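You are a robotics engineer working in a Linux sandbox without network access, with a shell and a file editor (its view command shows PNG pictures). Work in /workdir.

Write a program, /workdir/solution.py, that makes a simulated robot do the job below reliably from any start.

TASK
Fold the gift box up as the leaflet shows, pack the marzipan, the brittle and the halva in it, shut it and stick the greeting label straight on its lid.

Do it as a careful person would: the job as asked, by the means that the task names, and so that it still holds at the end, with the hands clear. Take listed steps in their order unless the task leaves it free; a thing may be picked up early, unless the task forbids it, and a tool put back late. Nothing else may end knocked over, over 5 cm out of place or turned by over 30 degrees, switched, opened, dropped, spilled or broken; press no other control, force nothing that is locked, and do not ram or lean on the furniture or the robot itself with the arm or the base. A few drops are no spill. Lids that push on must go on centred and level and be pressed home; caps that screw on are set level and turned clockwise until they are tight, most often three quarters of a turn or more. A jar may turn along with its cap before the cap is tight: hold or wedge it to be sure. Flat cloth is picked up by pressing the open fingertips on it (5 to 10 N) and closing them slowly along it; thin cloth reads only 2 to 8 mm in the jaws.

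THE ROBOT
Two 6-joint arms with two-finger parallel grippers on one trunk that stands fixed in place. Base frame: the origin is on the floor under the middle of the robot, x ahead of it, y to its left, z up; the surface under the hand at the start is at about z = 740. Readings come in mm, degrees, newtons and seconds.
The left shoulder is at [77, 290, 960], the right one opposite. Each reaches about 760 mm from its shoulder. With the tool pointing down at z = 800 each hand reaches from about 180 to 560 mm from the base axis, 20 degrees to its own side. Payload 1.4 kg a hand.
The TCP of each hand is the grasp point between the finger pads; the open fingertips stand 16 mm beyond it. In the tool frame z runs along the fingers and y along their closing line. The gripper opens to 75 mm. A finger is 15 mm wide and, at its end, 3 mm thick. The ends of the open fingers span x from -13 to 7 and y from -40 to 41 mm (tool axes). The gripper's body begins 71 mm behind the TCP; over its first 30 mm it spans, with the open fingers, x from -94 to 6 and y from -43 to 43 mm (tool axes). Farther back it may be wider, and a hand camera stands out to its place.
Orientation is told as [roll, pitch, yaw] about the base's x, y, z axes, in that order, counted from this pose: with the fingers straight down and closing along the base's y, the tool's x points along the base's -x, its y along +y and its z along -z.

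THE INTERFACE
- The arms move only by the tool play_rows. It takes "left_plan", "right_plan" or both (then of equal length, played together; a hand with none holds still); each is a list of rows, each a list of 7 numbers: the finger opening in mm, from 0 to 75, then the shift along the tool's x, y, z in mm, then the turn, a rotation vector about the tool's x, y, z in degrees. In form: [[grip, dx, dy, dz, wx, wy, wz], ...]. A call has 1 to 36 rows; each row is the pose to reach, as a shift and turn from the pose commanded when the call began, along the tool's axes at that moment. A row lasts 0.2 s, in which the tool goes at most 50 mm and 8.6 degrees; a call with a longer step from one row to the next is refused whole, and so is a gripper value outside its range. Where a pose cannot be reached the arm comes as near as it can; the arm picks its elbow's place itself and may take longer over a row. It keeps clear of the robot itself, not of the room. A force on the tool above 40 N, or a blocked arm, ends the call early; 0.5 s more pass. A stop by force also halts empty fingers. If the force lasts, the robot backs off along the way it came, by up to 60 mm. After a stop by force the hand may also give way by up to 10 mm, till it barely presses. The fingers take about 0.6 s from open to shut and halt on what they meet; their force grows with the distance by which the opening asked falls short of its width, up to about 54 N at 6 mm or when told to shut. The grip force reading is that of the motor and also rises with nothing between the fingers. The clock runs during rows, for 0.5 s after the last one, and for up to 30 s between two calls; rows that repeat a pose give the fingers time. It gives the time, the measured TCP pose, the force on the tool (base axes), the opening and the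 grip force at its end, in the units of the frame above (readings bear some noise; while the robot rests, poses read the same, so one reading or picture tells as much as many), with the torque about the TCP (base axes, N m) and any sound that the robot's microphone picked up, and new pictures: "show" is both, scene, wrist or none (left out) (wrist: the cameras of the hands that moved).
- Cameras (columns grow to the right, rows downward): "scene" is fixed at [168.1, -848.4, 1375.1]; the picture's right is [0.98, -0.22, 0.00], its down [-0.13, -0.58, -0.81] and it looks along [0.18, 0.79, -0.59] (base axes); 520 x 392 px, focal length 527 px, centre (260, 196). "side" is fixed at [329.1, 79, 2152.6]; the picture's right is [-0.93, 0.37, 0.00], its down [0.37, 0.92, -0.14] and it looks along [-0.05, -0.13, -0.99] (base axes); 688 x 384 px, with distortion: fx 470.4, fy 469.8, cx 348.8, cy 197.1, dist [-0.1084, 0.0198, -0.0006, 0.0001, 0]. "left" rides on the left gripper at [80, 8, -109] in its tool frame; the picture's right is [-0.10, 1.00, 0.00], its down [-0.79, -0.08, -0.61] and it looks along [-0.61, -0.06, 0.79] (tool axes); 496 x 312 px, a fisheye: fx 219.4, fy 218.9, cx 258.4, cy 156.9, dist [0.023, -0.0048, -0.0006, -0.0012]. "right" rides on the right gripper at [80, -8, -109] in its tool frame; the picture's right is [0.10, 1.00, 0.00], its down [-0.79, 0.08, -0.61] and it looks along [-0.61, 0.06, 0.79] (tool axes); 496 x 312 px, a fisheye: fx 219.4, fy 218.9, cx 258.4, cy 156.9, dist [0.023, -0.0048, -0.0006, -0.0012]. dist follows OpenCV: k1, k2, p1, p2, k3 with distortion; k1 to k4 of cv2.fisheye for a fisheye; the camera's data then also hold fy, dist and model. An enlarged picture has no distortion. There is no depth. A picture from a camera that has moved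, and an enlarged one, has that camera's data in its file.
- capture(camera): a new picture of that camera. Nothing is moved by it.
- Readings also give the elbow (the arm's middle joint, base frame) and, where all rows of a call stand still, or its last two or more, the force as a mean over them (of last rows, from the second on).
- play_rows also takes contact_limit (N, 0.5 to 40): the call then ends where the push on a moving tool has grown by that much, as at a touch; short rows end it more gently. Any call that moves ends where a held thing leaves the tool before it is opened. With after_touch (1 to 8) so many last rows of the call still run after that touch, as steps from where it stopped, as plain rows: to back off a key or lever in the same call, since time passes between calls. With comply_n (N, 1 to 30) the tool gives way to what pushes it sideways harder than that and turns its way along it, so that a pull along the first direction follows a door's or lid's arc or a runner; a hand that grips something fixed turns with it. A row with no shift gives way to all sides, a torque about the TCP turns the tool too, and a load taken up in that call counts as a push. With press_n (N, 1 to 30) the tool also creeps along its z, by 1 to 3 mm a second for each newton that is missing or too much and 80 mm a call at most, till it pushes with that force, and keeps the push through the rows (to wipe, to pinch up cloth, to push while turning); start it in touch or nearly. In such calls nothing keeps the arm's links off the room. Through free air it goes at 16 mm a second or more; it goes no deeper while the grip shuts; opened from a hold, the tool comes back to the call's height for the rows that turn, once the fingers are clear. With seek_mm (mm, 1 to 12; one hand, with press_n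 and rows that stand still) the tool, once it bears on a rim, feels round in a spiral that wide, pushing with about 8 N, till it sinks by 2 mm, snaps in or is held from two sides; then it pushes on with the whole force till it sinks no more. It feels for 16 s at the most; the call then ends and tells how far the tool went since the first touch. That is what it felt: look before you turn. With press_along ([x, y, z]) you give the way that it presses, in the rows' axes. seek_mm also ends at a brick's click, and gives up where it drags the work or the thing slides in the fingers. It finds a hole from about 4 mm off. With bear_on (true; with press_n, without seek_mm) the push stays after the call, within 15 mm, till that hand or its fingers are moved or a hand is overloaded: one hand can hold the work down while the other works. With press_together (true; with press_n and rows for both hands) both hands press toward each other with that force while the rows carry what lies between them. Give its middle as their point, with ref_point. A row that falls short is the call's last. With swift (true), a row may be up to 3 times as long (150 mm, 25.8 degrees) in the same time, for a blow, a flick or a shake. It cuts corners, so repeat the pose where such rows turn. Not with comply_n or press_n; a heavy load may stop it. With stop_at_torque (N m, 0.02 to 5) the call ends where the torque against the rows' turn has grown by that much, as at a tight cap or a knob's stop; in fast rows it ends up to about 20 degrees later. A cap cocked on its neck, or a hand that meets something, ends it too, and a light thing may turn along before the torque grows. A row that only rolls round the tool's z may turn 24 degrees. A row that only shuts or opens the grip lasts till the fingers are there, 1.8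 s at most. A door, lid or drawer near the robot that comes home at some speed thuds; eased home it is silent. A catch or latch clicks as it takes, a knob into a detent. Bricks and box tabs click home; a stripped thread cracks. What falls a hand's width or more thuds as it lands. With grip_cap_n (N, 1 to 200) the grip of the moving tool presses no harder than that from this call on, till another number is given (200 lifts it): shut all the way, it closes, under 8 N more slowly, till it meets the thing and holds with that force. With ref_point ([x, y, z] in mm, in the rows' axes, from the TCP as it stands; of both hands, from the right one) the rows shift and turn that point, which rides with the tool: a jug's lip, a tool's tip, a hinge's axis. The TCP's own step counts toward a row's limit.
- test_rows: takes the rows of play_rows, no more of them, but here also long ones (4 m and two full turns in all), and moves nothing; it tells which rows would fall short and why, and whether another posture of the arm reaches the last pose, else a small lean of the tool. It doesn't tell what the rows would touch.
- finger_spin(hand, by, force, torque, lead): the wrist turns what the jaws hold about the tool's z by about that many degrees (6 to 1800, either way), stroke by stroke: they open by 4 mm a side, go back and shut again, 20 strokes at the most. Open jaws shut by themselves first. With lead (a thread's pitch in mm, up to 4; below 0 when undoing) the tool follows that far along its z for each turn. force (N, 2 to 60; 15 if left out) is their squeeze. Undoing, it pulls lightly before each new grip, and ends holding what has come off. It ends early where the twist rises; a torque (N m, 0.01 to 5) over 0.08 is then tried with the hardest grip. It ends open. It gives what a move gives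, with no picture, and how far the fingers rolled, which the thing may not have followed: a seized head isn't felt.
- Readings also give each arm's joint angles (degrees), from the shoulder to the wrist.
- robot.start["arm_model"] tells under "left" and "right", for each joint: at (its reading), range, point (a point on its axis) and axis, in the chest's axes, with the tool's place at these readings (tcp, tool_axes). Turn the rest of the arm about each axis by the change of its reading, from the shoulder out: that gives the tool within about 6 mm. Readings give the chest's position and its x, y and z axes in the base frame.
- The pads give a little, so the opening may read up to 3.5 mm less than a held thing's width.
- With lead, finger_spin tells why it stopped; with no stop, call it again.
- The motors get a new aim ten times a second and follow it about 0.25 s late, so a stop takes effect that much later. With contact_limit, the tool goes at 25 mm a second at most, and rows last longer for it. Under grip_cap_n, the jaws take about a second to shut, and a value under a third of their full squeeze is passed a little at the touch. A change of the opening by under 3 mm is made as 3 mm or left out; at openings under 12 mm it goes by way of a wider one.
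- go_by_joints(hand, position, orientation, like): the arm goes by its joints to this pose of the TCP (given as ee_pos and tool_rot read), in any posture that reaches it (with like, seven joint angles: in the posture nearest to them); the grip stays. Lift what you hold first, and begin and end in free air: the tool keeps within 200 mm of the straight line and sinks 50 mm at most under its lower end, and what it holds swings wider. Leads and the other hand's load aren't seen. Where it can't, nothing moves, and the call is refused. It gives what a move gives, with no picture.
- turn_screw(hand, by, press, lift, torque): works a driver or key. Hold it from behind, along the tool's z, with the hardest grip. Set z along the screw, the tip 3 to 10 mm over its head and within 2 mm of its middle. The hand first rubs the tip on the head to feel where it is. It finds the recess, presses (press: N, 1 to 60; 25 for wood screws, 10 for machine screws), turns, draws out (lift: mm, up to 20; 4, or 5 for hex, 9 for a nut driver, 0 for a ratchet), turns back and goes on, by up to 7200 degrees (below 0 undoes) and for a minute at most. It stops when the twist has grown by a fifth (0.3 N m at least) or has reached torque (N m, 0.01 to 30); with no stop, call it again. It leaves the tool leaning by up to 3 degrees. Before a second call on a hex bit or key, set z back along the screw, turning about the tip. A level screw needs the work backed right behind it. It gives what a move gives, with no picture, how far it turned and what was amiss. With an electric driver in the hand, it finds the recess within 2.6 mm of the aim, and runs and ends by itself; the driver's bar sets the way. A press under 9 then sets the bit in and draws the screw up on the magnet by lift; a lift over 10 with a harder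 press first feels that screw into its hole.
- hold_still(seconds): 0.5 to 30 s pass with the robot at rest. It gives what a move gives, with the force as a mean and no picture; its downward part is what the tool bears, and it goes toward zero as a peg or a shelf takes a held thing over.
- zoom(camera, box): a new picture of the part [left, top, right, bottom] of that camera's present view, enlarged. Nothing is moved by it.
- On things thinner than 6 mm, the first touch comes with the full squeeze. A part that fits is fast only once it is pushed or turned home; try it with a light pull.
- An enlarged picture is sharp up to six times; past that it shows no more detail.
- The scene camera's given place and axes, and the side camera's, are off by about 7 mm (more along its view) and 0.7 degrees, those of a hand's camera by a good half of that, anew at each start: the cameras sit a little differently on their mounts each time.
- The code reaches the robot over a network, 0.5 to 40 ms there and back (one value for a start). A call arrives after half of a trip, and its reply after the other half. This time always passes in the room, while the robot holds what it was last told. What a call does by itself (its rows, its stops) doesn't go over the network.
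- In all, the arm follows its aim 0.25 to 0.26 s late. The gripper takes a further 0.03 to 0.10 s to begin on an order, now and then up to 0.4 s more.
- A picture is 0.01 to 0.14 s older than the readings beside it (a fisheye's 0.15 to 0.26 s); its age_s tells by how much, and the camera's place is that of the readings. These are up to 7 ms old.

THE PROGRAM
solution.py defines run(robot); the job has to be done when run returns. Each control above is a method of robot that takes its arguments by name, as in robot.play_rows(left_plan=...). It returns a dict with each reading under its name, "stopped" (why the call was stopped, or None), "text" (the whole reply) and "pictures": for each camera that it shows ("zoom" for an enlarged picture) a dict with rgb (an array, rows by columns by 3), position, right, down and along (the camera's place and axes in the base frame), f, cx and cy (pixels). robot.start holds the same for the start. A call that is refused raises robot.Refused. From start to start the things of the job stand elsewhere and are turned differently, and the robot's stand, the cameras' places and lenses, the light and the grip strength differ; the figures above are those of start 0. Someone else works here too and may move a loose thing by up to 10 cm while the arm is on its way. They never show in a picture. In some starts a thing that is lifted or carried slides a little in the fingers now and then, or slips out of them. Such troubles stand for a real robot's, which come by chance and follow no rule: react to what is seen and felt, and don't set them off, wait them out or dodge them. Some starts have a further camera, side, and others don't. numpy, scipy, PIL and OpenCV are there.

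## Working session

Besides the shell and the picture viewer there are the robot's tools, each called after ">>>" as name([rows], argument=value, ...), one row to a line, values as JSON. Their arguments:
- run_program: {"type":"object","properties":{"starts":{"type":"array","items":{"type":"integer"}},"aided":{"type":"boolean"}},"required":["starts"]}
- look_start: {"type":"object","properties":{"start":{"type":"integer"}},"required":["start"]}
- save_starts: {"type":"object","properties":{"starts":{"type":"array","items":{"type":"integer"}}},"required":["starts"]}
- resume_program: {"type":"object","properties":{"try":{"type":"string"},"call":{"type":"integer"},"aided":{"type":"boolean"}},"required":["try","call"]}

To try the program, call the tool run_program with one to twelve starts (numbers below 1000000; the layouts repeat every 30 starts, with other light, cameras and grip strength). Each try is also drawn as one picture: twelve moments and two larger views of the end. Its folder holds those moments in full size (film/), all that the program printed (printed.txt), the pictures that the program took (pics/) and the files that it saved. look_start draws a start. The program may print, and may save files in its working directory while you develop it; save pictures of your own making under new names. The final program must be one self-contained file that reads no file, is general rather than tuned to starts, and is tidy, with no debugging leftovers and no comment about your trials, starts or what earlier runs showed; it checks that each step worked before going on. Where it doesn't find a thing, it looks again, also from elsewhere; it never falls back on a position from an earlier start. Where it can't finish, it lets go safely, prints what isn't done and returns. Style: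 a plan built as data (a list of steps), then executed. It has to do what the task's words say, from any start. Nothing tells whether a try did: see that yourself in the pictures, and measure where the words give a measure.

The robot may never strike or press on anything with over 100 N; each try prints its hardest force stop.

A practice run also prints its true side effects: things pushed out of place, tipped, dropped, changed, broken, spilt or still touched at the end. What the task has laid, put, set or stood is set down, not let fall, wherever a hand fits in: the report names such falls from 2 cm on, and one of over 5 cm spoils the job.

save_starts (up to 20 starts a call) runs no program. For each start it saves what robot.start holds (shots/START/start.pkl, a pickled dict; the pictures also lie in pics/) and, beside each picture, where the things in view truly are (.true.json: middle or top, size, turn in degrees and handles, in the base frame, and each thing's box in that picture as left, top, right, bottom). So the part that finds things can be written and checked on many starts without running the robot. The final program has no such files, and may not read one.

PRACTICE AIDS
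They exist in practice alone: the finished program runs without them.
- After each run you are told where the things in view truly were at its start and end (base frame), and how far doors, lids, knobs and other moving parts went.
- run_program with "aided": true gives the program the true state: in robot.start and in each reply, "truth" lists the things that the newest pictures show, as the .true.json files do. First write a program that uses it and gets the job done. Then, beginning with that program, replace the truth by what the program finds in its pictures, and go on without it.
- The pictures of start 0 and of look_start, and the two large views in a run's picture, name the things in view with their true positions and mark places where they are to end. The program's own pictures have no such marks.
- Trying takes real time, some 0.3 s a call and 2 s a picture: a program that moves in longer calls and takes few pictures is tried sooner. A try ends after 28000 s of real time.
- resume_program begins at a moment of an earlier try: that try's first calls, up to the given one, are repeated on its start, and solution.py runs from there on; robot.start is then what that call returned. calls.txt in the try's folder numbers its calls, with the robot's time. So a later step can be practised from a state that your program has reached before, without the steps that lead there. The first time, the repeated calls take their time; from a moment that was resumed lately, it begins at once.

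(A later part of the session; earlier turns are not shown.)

```bash
cd /workdir/dev; for f in fold side; do echo "#### $f"; cat $f.py; done
```

```text
#### fold
EAR_REACH=472; EAR_SPAN=56.8
class Fold(Placing):
    def pads(s,way,**k):
        """Moves both outer finger pads alike beside the back ears; way: (y, z, squeeze, press). Returns where the pads are in the box frame."""
        pad={h:[1,S[h]*OPEN/2,15] for h in H}
        s.follow({h:[(at([88,S[h]*y,z+s.floor[h]],hand(h,14),pad[h]),OPEN,[0,-S[h]*f,-fz]) for y,z,f,fz in way] for h in H},**k)
        return {h:tf(inv(s.frame[h])@s.arm[h].pose(),pad[h]) for h in H}
    def prise_back_ears(s):
        """Lifts the back ears off the table by squeezing their edges between the hands' pads."""
        edge=YEAR+EAR_SPAN; s.floor={h:0 for h in H}
        s.aim(OPEN,**{h:[at([88,S[h]*(edge+12),z],hand(h,14),[1,S[h]*OPEN/2,15]) for z in (90,28)] for h in H})
        for _ in range(2):
            p=s.pads([(edge+12,12,0,0),(edge+12,-1.5,0,0),(edge+12,-1.5,0,4)],hold=1); s.floor={h:p[h][2]+1.5 for h in H}
            if max(s.floor.values())<4: break
        if min(s.ang['earBL'],s.ang['earBR'])>10: return s.pads([(edge+12,20,0,0)],hold=2)
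        s.pads([(edge-2,-1.5,0,4),(edge-2,-1.5,9,4)],mm=5,hold=1)
        arc=[(YEAR+EAR_SPAN*sincos(a)[1]-2,EAR_SPAN*sincos(a)[0]-3,9*(1-a/70),0) for a in (6,12,20,30,40)]
        s.pads([(edge-2,-1.5,9,0)]+arc,mm=5,hold=10); s.pads([(arc[-1][0]+4,arc[-1][1]-6,0,0),(edge+12,20,0,0)],mm=12,hold=2)
        s.ang.update(earBL=16,earBR=16); s.look(*H,scan=dict(earBL=(0,40),earBR=(0,40)))
    def ear_grip(s,h,wall,ear=58,slant=38,out=32,along=38,side=0,end='back'):
        """The tool's pose (box frame) with an ear between the pads, the fingers slanted in the ear's plane."""
        u,w=np.array([0,S[h],0.]),np.array([1,0,0.]); sign=1 if end=='back' else -1; si,co=sincos(sign*slant); name='ear'+end[0].upper()+LR[h]
        return frames({end:wall,name:ear})[name]@at([sign*(XW+along),S[h]*(YEAR+out),side],axes(-(co*u+si*w),si*u-co*w),[1,0,15])
    def flat_place(s):
        """The nearest place for the flat blank where both hands reach its back ears and have room there; None if it lies there."""
        now=place_of(s.B); shifts=np.array([(x,y,a) for x in range(-120,41,10) for y in range(-120,121,10) for a in range(-30,31,5)])
        places=now+shifts; far=places[:,0]+300*sincos(places[:,2])[1]+65*np.abs(sincos(places[:,2])[0]); still=np.flatnonzero(~shifts.any(1))[0]
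        cost=np.linalg.norm(shifts*[1,1,3],axis=1)*.3+4*np.maximum(0,np.where(shifts.any(1),16,3)-s.clearance(places,ROOM['flat']))
        cost+=5*np.maximum(0,far-max(far[still],545))+5*np.maximum(0,s.least_x-20-places[:,0])
        for h in H:
            ear=places[:,:2]+np.c_[np.cross([0,0,1],np.c_[sincos(places[:,2])[::-1]+(0*far,)])[:,:2]]*S[h]*140+np.c_[sincos(places[:,2])[::-1]]*90
            cost+=5*np.maximum(0,np.linalg.norm(ear-[60,S[h]*300],axis=1)-EAR_REACH-14*~shifts.any(1))
        best=np.argmin(cost)
        return None if best==still else planar(*places[best],CARD_Z)
    def drag_grip(s,h,place):
        """The easiest way (box frame) for a hand's fingertips to bear on the blank, both where it lies and at this place."""
        options=[(abs(pitch)+abs(x-10)*.1+abs(yaw-60)*.05,at([x,S[h]*100,HALF_T],Rz(-yaw_of(s.B@interp(np.eye(4),inv(s.B)@place,.5)))@hand(h,12,pitch,yaw)))
                 for x in (-35,10,50) for pitch in (0,-15) for yaw in (0,30,60,90)]
        return min(options,key=lambda o:o[0]+s.strain(h,s.B@o[1],s.B@up(o[1],70),place@o[1]))[1]
    def drag_blank(s):
        """Draws the flat blank, under the fingertips of both hands, to where its back wall can be raised."""
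        for _ in range(3):
            s.survey(); place=s.flat_place()
            if place is None: return
            print('   drag to',ints([*place[:2,3],yaw_of(place)]))
            pad={h:s.drag_grip(h,place) for h in H}; way=inv(s.B)@place; s.aim(**{h:[up(pad[h],70),up(pad[h],25)] for h in H})
            def pull(h):
                d=(s.frame[h]@way@pad[h]-s.frame[h]@pad[h])[:3,3]; return d/max(10,np.linalg.norm(d))*4-[0,0,5]
            s.move(mm=8,hold=2,**{h:[(s.frame[h]@pad[h],0),(s.frame[h]@pad[h],0,[0,0,-5])] for h in H})
            s.move(mm=200,deg=90,hold=2,**{h:[(s.frame[h]@interp(np.eye(4),way,t)@pad[h],0,pull(h)) for t in np.linspace(0,1,24)] for h in H})
            s.shift_box(place); s.follow({h:[(pad[h],0),(up(pad[h],50),0)] for h in H})
    def route(s,place):
        """The blank's way to a place in tenths, swerving as little as will keep it off the board."""
        def way(swerve): return [planar(0,-swerve*min(1,t/.2,(1-t)/.3),0)@interp(s.B,place,t) for t in np.linspace(0,1,11)]
        def cost(swerve):
            places=np.array([place_of(T) for T in way(swerve)[2:-1]])
            return swerve+3*sum(max(0,14-s.clearance(places,{thing:FLAT}).min()) for thing in ('board','feeder'))
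        return way(min(range(0,41,5),key=cost))
    def haul(s,grip,walls,places):
        """Takes both hands through their grips at these wall angles while they slide the box through these places. The box is then taken to lie where they really got."""
        s.follow({h:[(inv(s.B)@place@up(grip(h,a),-1.5),0) for a,place in zip(walls,places)] for h in H},hold=2)
        meant,got=(np.array([tf(T,TIP)[:2] for T in poses]) for poses in ([a.goal for a in s.arm.values()],[a.pose() for a in s.arm.values()]))
        turn=np.degrees(np.angle(complex(*(got[0]-got[1]))/complex(*(meant[0]-meant[1]))))
        s.shift_box(planar(*got.mean(0),turn)@planar(*-meant.mean(0),0)@places[-1]); s.follow({h:[(up(grip(h,walls[-1]),-1.5),0)] for h in H},hold=2)
    def raise_back(s):
        """Takes the back wall by both ears, stands it up and carries the blank to the working place by it."""
        place=s.best_place('walls',390,415,lambda B:min(s.clamp_strain(h,B) for h in H)); place=s.B if place is None else place; print('   to',ints([*place[:2,3],yaw_of(place)]))
        s.pads([(YEAR+63,4,0,0)]+[(YEAR+EAR_SPAN*sincos(a)[1],EAR_SPAN*sincos(a)[0]-15,0,0) for a in (22,30,40,50,58)],mm=8,hold=1)
        def first(h,wall,out=32): return s.ear_grip(h,wall,58,0,out,28)
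        s.follow({h:[(first(h,0,38),14),(first(h,0),14),(first(h,0),0)] for h in H},hold=2); s.gripping('an ear',*H)
        s.haul(first,range(8,49,5),s.route(place)[:9])
        for h in H:
            s.follow({h:[(first(h,48),16)]+[(s.ear_grip(h,48),gap) for gap in (16,16,0)]},hold=2); s.gripping('an ear',h)
        s.haul(s.ear_grip,np.linspace(48,86,6),[interp(s.B,place,t) for t in np.linspace(0,1,6)])
        if apart(s.B,place)@[1,2]>12: s.haul(s.ear_grip,(86,86,86),[interp(s.B,place,t) for t in (0,.85,1.7)])
        s.ang.update(back=86,earBL=58,earBR=58)
    def clamp(s,h,wall,out=33,along=40,side=0):
        """The tool's pose (box frame) that holds a back ear flat in the plane of its wall."""
        return s.ear_grip(h,wall,0,62,out,along,side)@planar(0,0,180)
    def clamp_strain(s,h,B): return s.strain(h,B@s.clamp(h,86,62,55,18),B@s.clamp(h,86),B@s.clamp(h,143))
    def crease_back(s):
        """One hand clamps its ear flat, the other pushes the other ear flat; then the first folds the wall far over, so that it stays upright."""
        def aside(h,y=180,z=110): return at([0,S[h]*y,z],hand(h,28,-10,-10))
        def release(h):
            s.holding={OTHER[h]}; s.ang['earB'+LR[h]]=34
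            s.follow({h:[(s.ear_grip(h,86),26),(s.ear_grip(h,86),26),(s.ear_grip(h,86,out=70,along=70),26),(aside(h),OPEN)]},mm=20,deg=7,hold=3)
            s.look(h,scan={'back':(60,100),'earB'+LR[h]:(15,60)},moved=(15,15,5))
        h=min(H,key=lambda h:s.clamp_strain(h,s.B)); o=OTHER[h]; flat=partial(s.clamp,h); print('to',h)
        release(h); wall=s.ang['back']; s.ang['earB'+LR[h]]=2
        s.follow({h:[(flat(wall,75,85,18),OPEN),(flat(wall,62,55,18),OPEN),(flat(wall,33,34,16),OPEN)]},mm=14,deg=7,hold=1)
        s.follow({h:[(flat(wall,33,34,16*t),max(10,OPEN*t)) for t in (.7,.4,.1,0)]+[(flat(wall),10),(flat(wall),0)]},mm=8,hold=3); s.gripping('the ear',h)
        release(o); ear='earB'+LR[o]; way=s.stroke(o,ear,[(s.ang[ear]+22,8,-36,90),(-4,8,-36,90)],(XW+28,S[o]*(YEAR+40)),1)
        s.follow({o:[(up(way[0][0],70),0)]},mm=25,deg=7); s.follow({o:[way[0][:2]]+way}); s.wait(5)
        s.follow({o:[way[0][:2],(up(way[0][0],70),0),(inv(s.B)@s.home_pose(o,(-20,250,160)),0)]},mm=25,deg=7)
        s.follow({h:[(flat(a),0) for a in (95,105,115,125,135,143)]},hold=1); s.wait(8)
        s.follow({h:[(flat(a),0) for a in (130,115,100,87)]+[(flat(87),60),(flat(87,side=12),60),(flat(87,70,80,12),60),(aside(h,z=140),OPEN)]},mm=15,deg=7)
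        s.holding=set(); s.ang.update(back=80,earBL=8,earBR=8); s.survey(back=(0,100),earBL=(0,60),earBR=(0,60),lid=(0,40))
    def pin_pose(s,h): return at((28,S[h]*45,HALF_T),Rz(S[h]*24)@hand(h,41,0,90))
    def pin_base(s,h):
        """Pins the base where the front wall can be folded far over it."""
        T=s.pin_pose(h); s.hold(h,tf(T,TIP),T[:3,:3],15,20)
    def prise_front_ear(s,h):
        """Bends a front ear up a little by its edge, then gets a finger's pad well under that edge and swings the ear up."""
        def pad(out,z,f=0,fz=0,lean=14): return at([-90,S[h]*(YEAR+out),z],hand(h,lean,10),[1,S[h]*20,15]),40,[0,-S[h]*f,-fz]
        def edge(a,below,f=0,lean=14): return pad(EAR_SPAN*sincos(a)[1]-2-below*lean/80,floor+EAR_SPAN*sincos(a)[0]-below,f,0,lean)
        beside=EAR_SPAN+12; start=s.ang['earF'+LR[h]]; s.aim(40,**{h:[pad(beside,110)[0],pad(beside,30)[0]]})
        s.follow({h:[pad(beside,12),pad(beside,-1.5),pad(beside,-1.5,0,4)]},hold=1); floor=max(-3,tf(inv(s.frame[h])@s.arm[h].pose(),[1,S[h]*20,15])[2])
        s.expect(floor<8,'the finger does not get down beside the ear')
        if start<12:
            way=[pad(EAR_SPAN-2,floor,f,fz) for f,fz in ((0,4),(7,4),(7,4),(7,0))]+[edge(a,1,7*(1-a/70)) for a in (6,12,20,30,40)]
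            s.follow({h:way+way[-1:]*10+[pad(50,floor+28),pad(beside,floor+20),pad(beside,floor+3)]},mm=6); start=16
        s.follow({h:[pad(EAR_SPAN+6,floor+3)]+[edge(a,max(14,EAR_SPAN*sincos(start)[0]-3),1.5,np.interp(a,(20,58),(14,30))) for a in np.linspace(start+6,58,5)]},mm=8,hold=1)
    def lift_front(s):
        """Prises a front ear up and raises the front wall by it, while the other hand pins the card."""
        def grip(h,slant,wall=0,out=33): return s.ear_grip(h,wall,58,slant,out,40,end='front')
        def cost(h,slant): return s.strain(h,*[s.B@grip(h,slant,a) for a in (0,35,45+.7*slant)],spare=22)-slant-3*s.ang['earF'+LR[h]]
        if s.ang['front']>14: return
        h,slant=min(product(H,(10,5,0,-5,-10)),key=lambda choice:cost(*choice)); o=OTHER[h]; ear='earF'+LR[h]; top=47+.7*slant; print('to',h,slant)
        s.hold(o,(-88,S[o]*45,HALF_T),hand(o,26,0,90),15,30); s.prise_front_ear(h)
        s.follow({h:[(grip(h,slant,0,out),gap) for out,gap in ((38,26),(33,18),(33,18),(33,0))]},hold=2); s.gripping('the ear',h)
        s.ang[ear]=58; s.holding.add(h); s.pin_base(o); s.holding={o}
        s.follow({h:[(grip(h,slant,a),0,2*frames({'front':a})['front'][:3,2]*a/top) for a in np.linspace(0,top,8)]},hold=1); s.wait(6); T=grip(h,slant,25)
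        s.follow({h:[(grip(h,slant,36),0),(T,0),(T,30),(T,30),(back_off(T,45),30),(up(back_off(T,60),40),30)]},mm=15,deg=7)
        s.ang.update({'front':24,ear:32}); s.survey(front=(0,45),**{ear:(0,50)}); s.expect(s.ang['front']>14,'the front wall did not rise')
    def flatten_front_ears(s):
        """Presses a bent front ear flat again; else it would catch on the table when its wall is folded over."""
        for h in sorted(H,key=lambda h:h in s.holding):
            ear='earF'+LR[h]
            if s.ang[ear]<17: continue
            if s.holding!={OTHER[h]}: s.let_go(h); s.pin_base(OTHER[h])
            way=s.stroke(h,ear,[(s.ang[ear]+18,4,8,0),(-10,10,8,0)],(-XW-20,S[h]*(YEAR+42)),1); first=way[0][0]
            s.aim(**{h:[up(first,80),up(first,25)]}); s.follow({h:way}); s.wait(6)
            s.follow({h:[(first,0),(up(first,70),0)]},mm=20); s.ang[ear]=10; s.survey(front=(10,70),**{ear:(-15,40)})
    def push_front(s,top):
        """Gets a fingertip under the front wall and pushes the wall over to this angle, bearing upward so that the edge cannot jam."""
        def cost(h): return s.strain(h,s.B@at((-130,S[h]*26,5),hand(h,14,-20,90)))+s.strain(OTHER[h],s.B@s.pin_pose(OTHER[h]))+25*(h in s.holding)
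        h=min(H,key=cost); o=OTHER[h]; start=s.ang['front']; print('to',h)
        if s.holding!={o}: s.let_go(h); s.home(h); s.pin_base(o)
        keys=np.array([[np.interp(a,FRONT_KEYS[0],row) for row in FRONT_KEYS] for a in (start,*[a for a in FRONT_KEYS[0] if start+8<a<top-3],top)])
        way=s.stroke(h,'front',keys[:,:4],[(-XW-r,S[h]*(44 if top>100 else 27)) for r in keys[:,4]]); way=[(up(T,max(0,5-tf(T,TIP)[2])),0,force*(1+1.5/(np.linalg.norm(force)+.1))) for T,_,force in way]
        ready=planar(-14,0,0)@way[0][0]; s.aim(**{h:[up(ready,90),up(ready,30)]})
        jam=len(way)-3 if top>100 else None; s.follow({h:[(ready,0)]*2+way[:jam and jam+1]},mm=8,hold=2)
        if jam: s.insist(h,*way[jam]); s.follow({h:way[jam:]},mm=8,hold=2)
        there=not jam or s.insist(h,*way[-1]); s.wait(10 if jam else 2)
        back=[w[:2] for w in way[::-2] if tf(w[0],TIP)[0]>-85]; leave=[((-106,45,50),20),((-115,55,75),20),((-100,90,120),20)]
        s.follow({h:back+[(at(np.multiply(p,[1,S[h],1]),hand(h,lean,-16,85)),0) for p,lean in leave]},mm=18)
        return there
    def raise_front(s):
        """Pushes the front wall upright once, which leaves it high enough for its ears to be flattened."""
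        if s.ang['front']>38 or max(s.ang['earFL'],s.ang['earFR'])<17: return
        s.push_front(100); s.ang.update(front=48); s.survey(front=(0,100)); s.expect(s.ang['front']>35,'the front wall slipped off the finger')
    def crease_front(s):
        """Pushes the front wall far over, so that it stays upright."""
        for _ in range(2):
            there=s.push_front(153); s.ang.update(front=85 if there else 75,earFL=-8,earFR=-8); s.let_go(*s.holding); s.survey(front=(0,100),earFL=(-33,45),earFR=(-33,45))
            if s.ang['front']>81: break
        s.expect(s.ang['front']>65,'the front wall springs back'); s.creased.add('front')
    def crease_ear(s,h,wall):
        """Swings an ear far in, stroking it downward so that its wall stays upright. A finger of the other hand keeps the wall from tipping inward."""
        ear='ear'+wall+LR[h]; sign=1 if wall=='B' else -1; keys=EAR_KEYS[wall]; spots=[(sign*(XW+z),S[h]*(YEAR+r)) for z,r in ((28,31),(30,35),(23,38),(10,41))]
        if h in s.holding: s.let_go(h); s.home(h)
        s.hold(OTHER[h],(sign*5,-S[h]*45,HALF_T),hand(OTHER[h],25,0,90),14,OPEN)
        ahead=next((pitch for pitch in (0,-6,-12,-18) if wall=='F' or s.posture(h,s.B@at((88,S[h]*128,25),hand(h,45,pitch)))[0][2]>42),-24); print('   ahead',ahead)
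        keys=[(a,lean,min(pitch,ahead),yaw) for a,lean,pitch,yaw in keys]
        way=s.stroke(h,ear,[(min(s.ang[ear],8)-15,*keys[0][1:])]+keys[1:],spots); first=way[0][0]
        if wall=='B':
            s.aim(**{h:[at((10,S[h]*190,z),hand(h,45,-15)) for z in (120,75)]}); way=[(at((82-ahead/3,S[h]*172,54),hand(h,45,min(-4,ahead))),0)]+way
        else: s.aim(**{h:[back_off(first,90),back_off(first,45)]})
        s.follow({h:way}); s.wait(6)
        leave=s.stroke(h,ear,[keys[3],keys[2],(62,*keys[2][1:])],[spots[3],spots[3],spots[2]])
        s.follow({h:[w[:2] for w in leave]+[(back_off(leave[-1][0],80),0)]},mm=18)
        s.ang[ear]=80; s.survey(**{ear:(0,100)})
EAR_KEYS=dict(F=[(0,14,-18,90),(45,22,-18,70),(95,40,-10,35),(147,48,-6,20)],B=[(0,45,0,0),(45,48,-6,0),(95,48,-24,0),(149,42,-44,0)])
# The front wall's angle, the pushing hand's lean, pitch and yaw, and its fingertip's distance from the hinge.
FRONT_KEYS=np.transpose([(15,14,-20,90,52),(45,14,-26,90,53),(78,16,-26,90,54),(100,30,-20,76,50),(118,38,-15,50,50),(136,39,-15,32,50),(146,40,-15,22,47),(160,40,-15,22,46)])
#### side
ROOT=(YTOP+YIN)/2
def on_flap(h,outer,fold,r=42):
    """Distance from the middle and height of a spot on the outside of a side flap's inner wall, r from its crease."""
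    p=tf(frames(side_angles('outer'+LR[h],outer,fold))['inner'+LR[h]],[0,S[h]*(YIN+r),-HALF_T])
    return abs(p[1]),p[2]
class Sides(Fold):
    def lift_side(s,h):
        """Prises up a side flap's edge, then takes hold of it and raises the flap, while the other hand pins the base."""
        def pad(u,z,f=0,fz=0,lean=14,pitch=0,gap=40): return at([-8,S[h]*u,z],hand(h,lean,pitch),[1,S[h]*gap/2,15]),gap,[0,-S[h]*f,-fz]
        def edge(a,f,below=1):
            lean,pitch=(np.interp(a,(16,34,52,66),row) for row in ((14,19,28,34),(0,0,-10,-20))); rise,out=(YEDGE-ROOT)*np.array(sincos(a))
            return pad(ROOT-2+out-(below-1)*lean/55,floor+rise-below,f,0,lean,pitch)
        def grip(outer,gap=0,f=0,r=34):
            lean=np.interp(outer,(0,30),(20,0)); out,high=(ROOT-YW)*np.array(sincos(outer)[::-1])+r*np.array(sincos(lean))
            return pad(YW+out+2+gap/8,high,f,0,lean,-25,gap)
        if h in s.holding: s.let_go(h); s.home(h)
        if OTHER[h] not in s.holding: s.hold(OTHER[h],(-7,-S[h]*42,HALF_T),Rz(-S[h]*12)@hand(OTHER[h],26,0,90),16,56)
        _,out,high=np.abs(tf(frames(s.ang)['inner'+LR[h]],[0,S[h]*YEDGE,0]))
        if high>42:
            start=s.ang['outer'+LR[h]]; out=max(out,YW+68*sincos(start)[1])+14
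            s.aim(50,**{h:[pad(out,z,0,0,0,-25,50)[0] for z in (170,high+25)]}); s.follow({h:[pad(out,68*sincos(start)[0]+30,0,0,0,-25,50),grip(start,30)]})
        else:
            start=0; s.aim(40,**{h:[pad(240,110)[0],pad(240,30)[0]]})
            s.follow({h:[pad(240,12),pad(240,-1.5),pad(240,-1.5,0,4)]},hold=1); floor=max(-3,tf(inv(s.frame[h])@s.arm[h].pose(),[1,S[h]*20,15])[2])
            s.expect(floor<8,'the finger does not get down beside the flap')
            way=[pad(YEDGE-2,floor,f,fz) for f,fz in ((0,4),(7,4),(7,4),(7,0))]+[edge(a,7.5-a/14) for a in range(8,63,9)]
            s.follow({h:way+way[-1:]*8+[pad(ROOT+58,floor+45,0,0,22,-5),pad(240,floor+25),pad(240,floor+3)]},mm=6)
            s.follow({h:[edge(a,2.5,14) for a in range(16,67,10)]+[pad(ROOT+17,34,1,0,32,-25,36),pad(ROOT+15,32,1,0,26,-25,26)]},mm=6); s.wait(1)
        s.follow({h:[grip(start,14),grip(start)]},hold=2,kw=dict(grip_cap_n=10)); s.gripping('the side flap',h)
        s.follow({h:[grip(a,0,a/40,34-a/18) for a in np.linspace(start,90,7)[1:]]}); s.wait(3); rose=np.linalg.norm(s.bot.err(h))<20 and s.arm[h].gap>.8
        s.follow({h:[grip(70),grip(52),grip(52,36),grip(52,36),(up(grip(52,36)[0],55),36),pad(205,135,0,0,10,-25,20)]},mm=18,kw=dict(grip_cap_n=200))
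        s.expect(rose,'the side flap did not rise'); s.ang.update(side_angles('outer'+LR[h],42,15))
    def hold_side_wall(s,h):
        """Takes the box by a finished side wall and holds it down on the table."""
        if h in s.holding: return
        T=at([-12,S[h]*95,30],hand(h,0,-27)); s.aim(40,**{h:[up(T,110),up(T,60)]})
        s.follow({h:[(T,40),(T,0)]},hold=2,kw=dict(grip_cap_n=30)); s.gripping('the side wall',h)
        s.follow({h:[(T,0,[0,0,-15])]},hold=1); s.holding.add(h)
    def hold_back_wall(s,h):
        """Takes this side's back ear and sets it down on the base, so that the back wall stands upright."""
        def grip(wall): return frames({'back':wall})['back']@inv(frames({'back':90})['back'])@at([28,S[h]*97,33],hand(h,0,-42))
        s.let_go(h); first=grip(s.ang['back']); s.aim(40,**{h:[back_off(first,110),back_off(first,65)]})
        s.follow({h:[(first,40),(first,0)]},hold=2,kw=dict(grip_cap_n=25)); s.gripping('the ear',h)
        s.follow({h:[(grip(80),0),(grip(90),0),(grip(90),0,[0,0,-7])]},hold=1); s.holding.add(h); s.ang['back']=90
    def jaws(s,h,upper,lower,force=(0,0)):
        """A waypoint with the two fingertips at these places (distance from the middle, height), pushing inward and down."""
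        out,rise=lower[0]-upper[0],upper[1]-lower[1]; gap=np.hypot(out,rise); lean=np.degrees(np.arctan2(rise,out))
        x,pitch=(np.interp(lean,(8,35),ends) for ends in ((17,12),(-43,-33))) if upper[0]<100 else (12,-33)
        return at([x,S[h]*upper[0],upper[1]],hand(h,lean,pitch),[1,-S[h]*gap/2,15]),gap,[0,-S[h]*force[0],-force[1]]
    def rolling(s,h):
        """The way on which the lower finger stands a side's outer wall up and the upper one folds the inner wall over the ears."""
        def cradle(outer,height):
            upper=on_flap(h,outer,28); return s.jaws(h,upper,(max(YW+4,upper[0]+40),height))
        way=[s.jaws(h,*k) for k in (((208,130),(222,127)),((208,70),(222,67)),((180,72),(200,62)),((150,78),(184,52)))]
        way+=[cradle(56,50),cradle(72,46),cradle(86,43)]
        return way+[s.jaws(h,*k) for k in (((68,80),(101,38),(0,1)),((64,64),(100,30),(0,2)),((59,46),(101,22),(0,2)),((58,30),(101,17),(0,2)),((66,20),(101,17),(0,2)),((76,17),(101,17),(0,3)))]
    def unroll(s,h,why):
        """Lets a side that is not locked spring open gently, and reports the trouble."""
        s.follow({h:[w[:2] for w in s.rolling(h)[:0:-1]]+[s.jaws(h,(215,80),(235,77)),s.jaws(h,(215,135),(235,132))]},mm=12); raise Trouble(why)
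    def astride(s,h,z,gap=0,down=0,x=17,pitch=-43):
        """A waypoint with a rolled side wall between the fingers, and the palm pressing on its top."""
        return at([x,S[h]*95,z],hand(h,0,pitch)),gap,[0,0,-down]
    def press_side(s,h,*presses):
        """Bears on a rolled wall with the palm, by these openings and forces in turn, till its tabs click."""
        for gap,down in presses:
            if 'click' in s.bot.heard or s.bot.r[h+'_wrist_force'][2]>30 and down>-s.arm[h].F[2]: continue
            s.arm[h].bearing=PALM
            try: s.follow({h:[s.astride(h,8 if down else 20,gap,down)]},hold=4,kw=dict(grip_cap_n=200)); print('   press',gap,down,ints(s.bot.r[h+'_wrist_force']),ints(s.bot.err(h)),s.arm[h].gap)
            except Trouble as trouble: s.expect('click' in s.bot.heard or 'force' in str(trouble),trouble)
            finally: s.arm[h].bearing=TIP
    def roll_side(s,h):
        """Rolls a side over the ears and pinches it, so that its tabs slide along the base to their slots."""
        s.bot.heard.clear(); s.follow({h:s.rolling(h)},mm=7); s.press_side(h,(17,6),(13,8),(9.5,8),(6,8))
        if 'click' not in s.bot.heard and not 6<s.arm[h].gap<13: s.unroll(h,'the side wall is not folded over the ears')
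        s.ang.update({'outer'+LR[h]:90,'top'+LR[h]:67,'inner'+LR[h]:113,'earF'+LR[h]:90,'earB'+LR[h]:90})
    def lock_side(s,h):
        """Presses the tabs home. The pinch is eased now and then, lest it bear the push."""
        for down in (13,18,23):
            s.press_side(h,(6,down),(9.5,down),(6,down),(9.5,down),(17,0),(13,10),(9.5,10))
        if 'click' not in s.bot.heard: s.follow({h:[s.astride(h,20,17)]}); s.unroll(h,'the tabs did not click')
        s.locked.add(h); s.ang.update({'top'+LR[h]:82,'inner'+LR[h]:98,'front':88,'back':88})
        s.follow({h:[s.astride(h,17,s.arm[h].grip)]+[s.astride(h,17,26)]*3},kw=dict(grip_cap_n=200))
        s.follow({h:[s.astride(h,28,30),s.astride(h,55,30,0,5,-36),s.astride(h,110,30,0,-10,-27)]},mm=15); s.let_go(OTHER[h]); s.survey()
```

```bash
cd /workdir/dev; for f in pack lid label; do echo "#### $f"; cat $f.py; done
```

```text
#### pack
SLOT=dict(marzipan=(56,-13),brittle=(-51,13),halva=(5,0))
SWEET_GRIP=12; CAMERA=(80,0,-109)
class Pack(Sides):
    def refit(s,v,name,least):
        """Looks for a sweet in a picture, first where it was last seen. Returns how far it is from there."""
        old=s.sweets[name]
        def fit(T):
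            T,share,shown=fit_block(v,name,T,(12,12,5,.01,.01,10)); return T@planar(0,0,180*(T[:3,0]@old[:3,0]<0)),share*shown
        T,score=fit(old)
        if score<.6:
            other,_=find_block(v,name,BOARD_Z-3,(old[0,3]-180,old[0,3]+180),(old[1,3]-180,old[1,3]+180))
            if other is not None: T,score=max((T,score),fit(other),key=lambda f:f[1])
        if least<.5: print('   spot',name,f'{score:.2f}',ints(T[:3,3]-old[:3,3]),'e',ints(s.bot.err('left')))
        if score<least: return np.inf
        s.sweets[name]=T; return np.linalg.norm(T[:2,3]-old[:2,3])+np.linalg.norm(logR(T[:3,:3]@old[:3,:3].T))
    def spot(s,name):
        """Looks for a sweet and its neighbours with the left hand's camera. Returns how far it is from where it was last seen."""
        v=s.view('left')
        return {n:s.refit(v,n,.42 if n==name else .6) for n in s.sweets}[name]
    def finger_room(s,name,turn,width):
        """How far from a sweet's two sides the fingers may come down without meeting its neighbours."""
        x,y,_=tf(inv(s.sweets[name]@planar(0,0,turn)),np.vstack([(np.full(3,1e4))]+[rectangle(T,*SIZE[n][:2]) for n,T in s.sweets.items() if n!=name])).T
        return np.array([np.clip(((side*y)[(np.abs(x)<34)&(side*y>0)].min(initial=99)-width/2-6)/2,1,14) for side in (1,-1)])
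    def sweet_grip(s,name):
        """The best way for the left hand to take a sweet, in the sweet's frame; the width between the jaws; their opening; and whether it can be packed so."""
        options=[]; size=SIZE[name]; place=s.sweets[name]
        for turn,pitch in product((0,180,90,270)[:4 if size[0]<OPEN-12 else 2],(-32,-22,-42,-10,2,14)):
            width=size[turn%180==0]; room=np.minimum(s.finger_room(name,turn,width),(OPEN-width)/2)
            for lean in (0,-7,7,-13,13):
                G=planar(0,0,turn)@at([-4,(room[0]-room[1])/2,3.5+abs(lean)*.25],hand('left',lean,pitch)); T=place@G; fit=turn%180==0 and pitch<-20
                strain=s.strain('left',T,up(T,60))+2*max(0,min(165-tf(T,CAMERA)[0],440-tf(T,CAMERA)[1]))+1.5*max(0,48-s.posture('left',T)[0][2])
                cost=1.5*abs(lean)+abs(pitch+32)*.4+strain+3*max(0,25-s.room([up(T,40)],60)[0])+25*(not fit)+turn%180/6+12*max(0,5-room.min())
                options.append((cost,len(options),G,width,width+room.sum(),fit))
                if strain<1: break
        return min(options)[2:]
    def shut(s,h,force):
        """Closes the jaws with no more than this force, and waits till they have come to rest."""
        s.move(hold=2,kw=dict(grip_cap_n=force),**{h:(s.arm[h].goal,0)})
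        for _ in range(8):
            gap=s.arm[h].gap; s.bot.take(s.robot.hold_still(seconds=.5))
            if gap-s.arm[h].gap<.4: break
    def trimmed(s,h,T):
        """The pose to ask for so as to get to T, given how the hand now lies off its aim."""
        return T_(np.eye(3),-np.clip(s.bot.err(h),-7,7))@T
    def reach(s,h,T,aim=None):
        """Goes to a pose by way of this aim, and again if the hand comes to rest too far from it. Returns whether it got there."""
        for goal in (T if aim is None else aim,T,T):
            s.move(mm=10 if aim is None else 4,hold=2,**{h:goal}); miss=tf(s.arm[h].pose(),TIP)-tf(T,TIP); print('   reach',ints(miss))
            if np.linalg.norm(miss)<(9 if aim is None else 6): return True
        return np.linalg.norm(miss)<9
    def grasp(s,name):
        """Takes a sweet up from where it lies. Returns whether it can be packed as it is held."""
        h='left'
        for _ in range(6):
            G,width,gap,fit=s.sweet_grip(name); s.travel(h,up(s.sweets[name]@G,80),gap); off=s.spot(name)
            if off==np.inf: s.sweets|=s.hunt(name)
            x,y,_=tf(inv(s.B),s.sweets[name][:3,3])
            if abs(x)<XW and abs(y)<YW: s.packed[name]=y; del s.sweets[name]; return True
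            if off>40: continue
            G,width,gap,fit=s.sweet_grip(name); s.travel(h,up(s.sweets[name]@G,60),gap); s.reach(h,up(s.sweets[name]@G,38))
            if s.spot(name)<10 and s.reach(h,s.sweets[name]@G,s.trimmed(h,s.sweets[name]@G)): break
            s.move(**{h:up(s.arm[h].goal,40)})
        else: raise Trouble('the hand does not get to the %s'%name)
        T=up(s.arm[h].goal,max(0,s.bot.err(h)[2])); s.move(hold=1,**{h:(T,min(gap,width+14))}); s.shut(h,SWEET_GRIP); print('   gap',s.arm[h].gap,ints(R2rpy(G[:3,:3])),fit,round(gap))
        s.expect(abs(s.arm[h].gap-width)<5,'the %s is not in the jaws'%name)
        held=inv(s.arm[h].pose())@s.sweets.pop(name); middle=tf(held,[0,0,SIZE[name][2]/2])*[1,0,1]
        across=held[:3,np.argmax(np.abs(held[1,:3]))]; square=rv(np.degrees(np.cross(across,[0,np.sign(across[1]),0])))
        s.bot.carrying[h]=name,at(middle,square@held[:3,:3],[0,0,SIZE[name][2]/2]); s.move(mm=12,**{h:up(T,35)})
        return fit
    def lower(s,h,T):
        """Sets the carried sweet down, the hand going straight down to this pose."""
        s.move(mm=12,hold=2,**{h:up(T,70)}); T=s.trimmed(h,T)
        s.move(mm=12,**{h:[up(T,60),up(T,14)]}); s.move(mm=5,hold=2,**{h:(T,0,[0,0,-1])}); _,held=s.bot.carrying.pop(h); s.wait(.5)
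        return s.arm[h].pose()@held
    def pick(s,name):
        """Takes a sweet. One that lies awkwardly is first laid beside the box, and taken again from there."""
        h='left'
        if h not in s.bot.carrying and not s.grasp(name): s.lay_aside(h); s.grasp(name)
    def lay_aside(s,h):
        """Sets the carried sweet down on the table beside the box."""
        name,held=s.bot.carrying[h]; T=min((s.frame[h]@planar(-15,182,turn,-HALF_T)@inv(held) for turn in (0,180)),key=lambda T:s.strain(h,T))
        s.travel(h,up(T,80),0,[slab(held,*SIZE[name][:2])],mm=25); T=s.lower(h,T); s.sweets[name]=planar(*T[:2,3],yaw_of(T),TABLE); s.release(h)
    def check_load(s):
        """Feels whether a carried sweet is still in the jaws. If not, it is to be sought below the hand."""
        for h,(name,held) in list(s.bot.carrying.items()):
            s.shut(h,SWEET_GRIP); T=s.arm[h].pose()@held
            if s.arm[h].gap<SIZE[name][1]-6: s.sweets[name]=planar(*T[:2,3],yaw_of(T),BOARD_Z); s.bot.carrying.clear()
    def release(s,h):
        T=s.arm[h].goal; s.move(hold=3,kw=dict(grip_cap_n=200),**{h:(T,min(OPEN,s.arm[h].gap+8))}); s.move(mm=15,hold=2,**{h:[back_off(T,25),up(back_off(T,60),50)]})
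    def pack(s,name):
        """Sets the carried sweet down in its place in the box."""
        if name in s.packed: return
        h='left'; length,width,height=SIZE[name]; y,lean=SLOT[name]; held=s.bot.carrying[h][1]
        if name=='halva': y=(s.packed['marzipan']-SIZE['marzipan'][1]/2+s.packed['brittle']+SIZE['brittle'][1]/2)/2
        def seat(held):
            R=hand(h,lean,-32); foot=tf(T_(R,[0,0,0])@held,corners((-length/2,-width/2,0),(length/2,width/2,0)))
            T=T_(R,[5,y,HALF_T]-np.r_[foot.mean(0)[:2],foot[:,2].min()]); T[0,3]-=max(0,tf(T,TIP)[0]-4)
            return T
        s.travel(h,s.frame[h]@planar(-25,0,0,100)@seat(held),0,[slab(held,length,width)],mm=25); s.look(h)
        s.expect(abs(s.arm[h].gap-width)<5,'the %s has slipped out'%name)
        T,share,shown=fit_block(s.view(h),name,s.arm[h].pose()@held,(4,1,3,.5,4,2),(10,6,4,3)); print('   in hand',f'{share:.2f}',ints((inv(s.arm[h].pose()@held)@T)[:3,3]),ints(logR((inv(s.arm[h].pose()@held)@T)[:3,:3])))
        if share>.55: held=inv(s.arm[h].pose())@T
        T=s.frame[h]@seat(held); s.bot.carrying[h]=name,held; s.move(mm=12,**{h:up(T,95)})
        s.packed[name]=(inv(s.frame[h])@s.lower(h,T))[1,3]; s.release(h); s.lies(name)
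#### lid
# The lid's angle as it is shut, the pinching hand's pitch, and its front fingertip's distance from the tuck flap's crease.
LID_KEYS=np.transpose([(20,0,45),(32,-6,45),(46,-17,45),(58,-28,44),(66,-33,42),(73,-35,38)])
class Lid(Pack):
    def tuck_grip(s,h,out=50,depth=38,**ang):
        """The tool's pose (box frame) with the tuck flap between the pads, the tips this deep below its edge."""
        return frames({**s.ang,**ang})['tuck']@at([300.6-depth,S[h]*out,0],Ry(90)@hand(h,15,0,90))
    def leave_tuck(s,h):
        if h in s.holding:
            s.holding.remove(h); s.follow({h:[(s.tuck_grip(h),44)]*3+[(s.tuck_grip(h,160,25),44)]},mm=20,kw=dict(grip_cap_n=200))
    def hold_tuck(s,h):
        """Takes the lid by its tuck flap and holds both upright."""
        if h in s.holding: return
        s.leave_tuck(OTHER[h]); s.let_go(OTHER[h]); s.travel(OTHER[h],s.home_pose(OTHER[h]),0); s.travel(h,s.frame[h]@s.tuck_grip(h,150,25),44); s.look(h,scan=dict(lid=(-3,25)))
        s.follow({h:[(s.tuck_grip(h),44),(s.tuck_grip(h),0)]},mm=15,hold=2,kw=dict(grip_cap_n=30)); s.gripping('the tuck flap',h)
        s.ang.update(lid=0,tuck=0); s.follow({h:[(s.tuck_grip(h),0,[0,0,-3])]}); s.holding.add(h)
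    def crease_wing(s,h):
        """Swings a wing of the lid far in, and farther again, till it stays square to the lid."""
        wing='wing'+LR[h]; spots=[(XL+78,S[h]*(YWING+r)) for r in (29,32,34,35)]; most=147
        for _ in range(4):
            keys=[(min(s.ang[wing],20)-20,45,0,0),(45,48,-6,0),(95,48,-26,0),(most,42,-46,0)]
            s.travel(h,s.frame[h]@at((30,S[h]*190,140),hand(h,45,-8)),0); s.look(h,must=False)
            s.follow({OTHER[h]:[(s.tuck_grip(OTHER[h]),0,[0,S[h]*2,-6])],h:[(at((82,S[h]*170,143),hand(h,45,0)),0)]+s.stroke(h,wing,keys,spots)}); s.wait(7)
            leave=s.stroke(h,wing,[keys[3],keys[2],(62,*keys[2][1:])],spots[3])
            s.follow({OTHER[h]:[(s.tuck_grip(OTHER[h]),0,[0,0,-3])],h:[w[:2] for w in leave]+[(back_off(leave[-1][0],70),0)]},mm=18)
            s.ang[wing]=85; s.look(h,scan={wing:(0,110)}); print('   wing',round(most),round(s.ang[wing]))
            if s.ang[wing]>87: break
            most=min(160,most+(92-s.ang[wing])/.62*(s.ang[wing]>78))
        s.expect(s.ang[wing]>80,'the wing springs back'); s.creased.add(wing)
    def pin_box(s,h):
        """Presses the box on the table by the top of a side wall, clear of the lid."""
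        def pin(out): return s.frame[h]@at([-44,S[h]*out,65.5],hand(h,38,-15))
        if h in s.holding: return
        s.travel(h,up(back_off(pin(94),40),10),0); s.look(h); out=94
        for _ in range(4):
            s.move(mm=8,hold=2,**{h:up(pin(out),14)}); s.look(h,must=False); s.move(mm=8,hold=2,**{h:up(pin(out),9)})
            T=up(s.trimmed(h,pin(out)),np.clip(s.bot.err(h)[2],-7,7))
            for force in (4,10):
                s.move(mm=4,hold=2,**{h:[T,(T,0,[0,0,-force])][force>4:]}); slip=tf(inv(pin(out))@s.arm[h].pose(),TIP)-TIP; slip=pin(out)[:3,:3]@slip; print('   pin',force,ints(tf(inv(s.frame[h])@s.arm[h].pose(),TIP)),ints(s.bot.r[h+'_wrist_force']))
                if slip[2]<-6.5: break
            else: return s.holding.add(h)
            s.move(mm=8,**{h:[s.arm[h].pose(),up(pin(out),20)]}); out+=-3 if S[h]*slip[1]>2 else 3
        raise Trouble('the finger misses the top of the wall')
    def fold_tuck(s,h):
        """Turns the tuck flap well past square, with the lid leaning back to leave the hand room."""
        def grip(lid,tuck): return s.tuck_grip(h,lid=lid,tuck=tuck),0,[.014*tuck,0,0]
        s.follow({h:[grip(-.27*a,a) for a in range(0,121,12)]},hold=1); s.wait(4)
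        s.follow({h:[grip(*k)[:2] for k in ((-18,100),(0,80),(18,64),(3,64))]}); s.ang.update(lid=0,tuck=64); s.holding.remove(h)
        s.follow({h:[(s.tuck_grip(h),30)]*3+[(s.tuck_grip(h,60,-40),30)]},mm=20,kw=dict(grip_cap_n=200)); s.wait(.5)
    def lid_pinch(s,h,lid,tuck,spare=0,less=0):
        """A waypoint with one finger behind the lid and the other on its tuck flap."""
        pitch,r=(np.interp(lid,LID_KEYS[0],row) for row in LID_KEYS[1:]); R=hand(h,0,pitch-2*less,90)
        F=frames(dict(back=90,lid=lid,tuck=tuck)); front=tf(F['tuck'],[XT+r-less,S[h]*32,-HALF_T])
        gap=(tf(inv(F['lid']),front)[2]+HALF_T)/abs(R[:,1]@F['lid'][:3,2])+spare
        return at(front,R,[1,np.sign(-R[0,1])*gap/2,15]),min(OPEN,gap),1.5*(tuck>50)*R[:,2]
    def lower_lid(s,h):
        """Pinches the tuck flap toward the lid, and swings the lid down till the flap is inside the front wall."""
        if s.ang['lid']>68: return
        def first(): return s.lid_pinch(h,s.ang['lid'],min(45,s.ang['tuck']-20),28,5)
        s.travel(h,s.frame[h]@planar(0,S[h]*40,0,8)@first()[0],first()[1]); s.look(h,must=False,scan=dict(lid=s.ang['lid']+np.array([-12,15]))); lid=s.ang['lid']
        keys=[(lid,70,30,4),(lid,95,30,2),(lid+2,114,30,1),(lid+4,116,0,1),(max(20,lid+5),118)]
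        s.follow({h:[first()]+[s.lid_pinch(h,*k) for k in keys]},mm=8,hold=1); s.wait(1)
        for angles in (LID_KEYS[0,1:3],LID_KEYS[0,3:]):
            s.follow({h:[s.lid_pinch(h,max(a,lid+5),118) for a in angles]},mm=8,hold=1); print('   lid',ints(s.bot.err(h)),s.state(('lid','tuck')))
            if np.linalg.norm(s.bot.err(h))>16:
                s.creased-={wing for wing in ('wingL','wingR') if s.ang[wing]<87 and lid<30}; raise Trouble('the lid does not go down')
        s.ang.update(lid=73,tuck=95)
    def press_lid(s,h):
        """Presses the lid home with the finger that lies on it."""
        def press(lid,pitch,gap,force=0):
            R=hand(h,0,pitch,90)
            return at(tf(frames(dict(back=90,lid=lid))['lid'],[XT-40,S[h]*32,-HALF_T]),R,[1,np.sign(R[0,1])*gap/2,15]),gap,[0,0,-force]
        s.let_go(OTHER[h])
        if tf(s.arm[h].goal,TIP)[2]>870: s.travel(h,s.frame[h]@up(press(70,0,62)[0],30),62)
        else: s.follow({h:[press(74,-28,38,2),press(74,-14,48,2)]},mm=6)
        s.follow({h:[press(75,0,62,2),press(90,0,62,2),press(90,0,62,9)]},mm=6,hold=3); s.wait(6)
        s.follow({h:[press(90,0,62),(up(press(90,0,62)[0],60),62)]},mm=10); s.ang.update(lid=84,tuck=90,wingL=90,wingR=90)
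        s.survey(lid=(0,92),tuck=(0,100)); s.expect(s.ang['lid']>84,'the lid is not shut')
#### label
LID_TOP=64.6; LID_MIDDLE=1.8; PINCHED=11; DROOP=5
# A white label looks a little larger than it is, and so this much nearer to the left hand's camera.
GLARE=np.array([-2,5,0])
# The share of the label's first offset, along x, y and z, that is put down to that camera misjudging its distance.
DEPTH_DOUBT=np.array([0,.29,.37])
class Label(Lid):
    def label_grip(s):
        """How the right hand can both take the label and lay it: the tool's pose at the pinched spot, with the label straight ahead."""
        def cost(G):
            take=s.label@planar(PINCHED-42.5,0,0)@T_(Ry(45),[0,0,0])@G; lay=s.B@T_(Ry(34),[-30,0,70])@G
            return sum(s.posture('right',T)[1] for T in (take,back_off(take,50),lay,up(lay,60)))
        options=[(side,lean,at([0,0,0],Ry(-90)@hand('right',lean,0,side))) for side in (90,-90) for lean in range(-20,41,10)]
        return min(options,key=lambda o:10*cost(o[2])+abs(o[1])*.1+(o[0]<0))[2]
    def spot_label(s):
        """Looks for the label with the right hand's camera. Returns how far it is from where it was last seen."""
        v=s.view('right'); old=s.label; T,share,shown=fit_block(v,'label',old,(12,12,5,.01,.01,10))
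        if share*shown<.6:
            T,share=find_label(v)
            if share<.5: return np.inf
        print('   label',f'{share:.2f} {shown:.2f}',ints(T[:3,3]-old[:3,3]))
        s.label=T; return np.linalg.norm(T[:2,3]-old[:2,3])+abs(yaw_of(inv(old)@T))
    def take_label(s):
        """Pinches the end of the label that stands over the feeder's edge, and peels it off."""
        if s.peeled: return
        h='right'; gap=36; s.let_go('left'); s.park('left')
        def pinch(x=0,z=0): return s.label@T_(Ry(45),[PINCHED-41+x,0,z])@s.pinch
        for _ in range(4):
            s.pinch=s.label_grip(); s.travel(h,back_off(pinch(0,15),70),gap); off=s.spot_label()
            if off==np.inf: s.label=s.hunt('label')['label']
            if off>40: continue
            s.reach(h,back_off(pinch(),35))
            if s.spot_label()<10 and s.reach(h,pinch(),s.trimmed(h,pinch())): break
        else: raise Trouble('the hand does not get to the label')
        s.check_pinch(); s.shut(h,25); s.wait(1); s.peeled=True
        s.move(mm=8,hold=2,**{h:[pinch(-6,8),pinch(-25,25),pinch(-45,75)]})
    def stick_label(s):
        """Holds the label over the lid till the left hand's camera sees it straight, lays it down from its far end and pins it."""
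        h='right'; free=85-PINCHED; end=np.array([LID_MIDDLE+42.5,0,LID_TOP])+GLARE
        def held(tilt,slope,rise=0):
            si,co=sincos(slope); return T_(Ry(tilt),end+[-free*co*(1-((tilt-slope)/170)**2),0,rise+free*si])@s.pinch
        tilt=next((a for a in (28,33,38) if s.in_reach(h,s.frame[h]@held(a,0))),44); F=s.frame[h]; slope=tilt+DROOP; bias=None; print('   tilt',tilt)
        s.travel(h,F@held(tilt,slope,45),0,[np.array([(0,0,90.)])])
        s.travel('left',s.frame['left']@back_off(at([20,5,95],hand('left',32,0,90)),65),0)
        for _ in range(5):
            s.move(mm=10,hold=2,**{h:[F@held(tilt,slope,z) for z in (20,12)]}); s.look('left')
            L,share,shown=fit_block(s.view('left'),'label',s.frame['left']@at(end+[0,0,12],Ry(slope),[42.5,0,0]),(8,8,6,4,6,5),(22,14,8,4,3))
            L=inv(s.frame['left'])@L; tip=tf(L,[42.5,0,0]); turn=np.degrees(np.arctan2(-L[0,1],L[1,1]))
            print(f'   {share:.2f} {shown:.2f}',tip-end,logR(L[:3,:3]),s.label_truth())
            s.peeled=share*shown>.45; s.expect(s.peeled,'the label is not in the jaws')
            if bias is None: bias=np.array([0,1,1])*np.clip((tip-end-[0,0,10.5])@DEPTH_DOUBT,-5,5)
            tip-=bias
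            if np.linalg.norm((tip-end-[0,0,12])*[1,1,.5])<2.2 and abs(turn)<1: break
            F=F@interp(np.eye(4),planar(*end[:2],0,end[2]+12)@inv(planar(*tip[:2],turn,tip[2])),.85)
        s.move(mm=5,hold=2,**{h:[F@held(tilt,a) for a in np.linspace(slope,10,5)]})
        P=at([18,8,LID_TOP],hand('left',35,0,90)); s.follow({'left':[(up(P,25),0),(P,0),(P,0,[0,0,-7])]},hold=3); s.holding={'left'}
        s.peeled,s.laid=False,True; T=held(tilt,10); s.move(hold=4,kw=dict(grip_cap_n=200),**{h:(F@T,12)})
        s.move(mm=5,**{h:(F@planar(-28,0,0)@T,12)}); s.move(mm=20,**{h:[(F@planar(x,y,0,z)@T,12) for x,y,z in ((-40,-25,45),(-25,-140,80))]})
        s.travel(h,s.home_pose(h),OPEN)
    def smooth_label(s):
        """Presses the label on all along its length."""
        h='left'; way=[]
        for x in np.linspace(36,-36,6):
            P=at([LID_MIDDLE+x,0,LID_TOP],hand(h,20,0,90)); way+=[(up(P,14),0),(P,0),(P,0,[0,0,-8]),(P,0,[0,0,-8]),(P,0),(up(P,14),0),(up(P,14),0)]
        if h not in s.holding: s.travel(h,s.frame[h]@up(way[0][0],10),0)
        s.holding=set(); s.follow({h:[(up(inv(s.frame[h])@s.arm[h].goal,14),0)]*2+way+[(up(P,60),0)]})
    def check_label(s):
        """Looks whether the label lies straight in the middle of the lid."""
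        s.survey(); meant=s.frame['left']@planar(LID_MIDDLE,0,0,LID_TOP)
        L,share,shown=fit_block(s.view('left'),'label',meant,reaches=(22,14,8,4,3)); x,y,turn=place_of(inv(meant)@L)
        s.expect(share*shown>.45,'the label is not to be seen on the lid'); s.labelled=True
        print(f'The label lies {np.hypot(x,y):.0f} mm from the middle of the lid and is turned by {abs(turn):.0f} degrees.')
```

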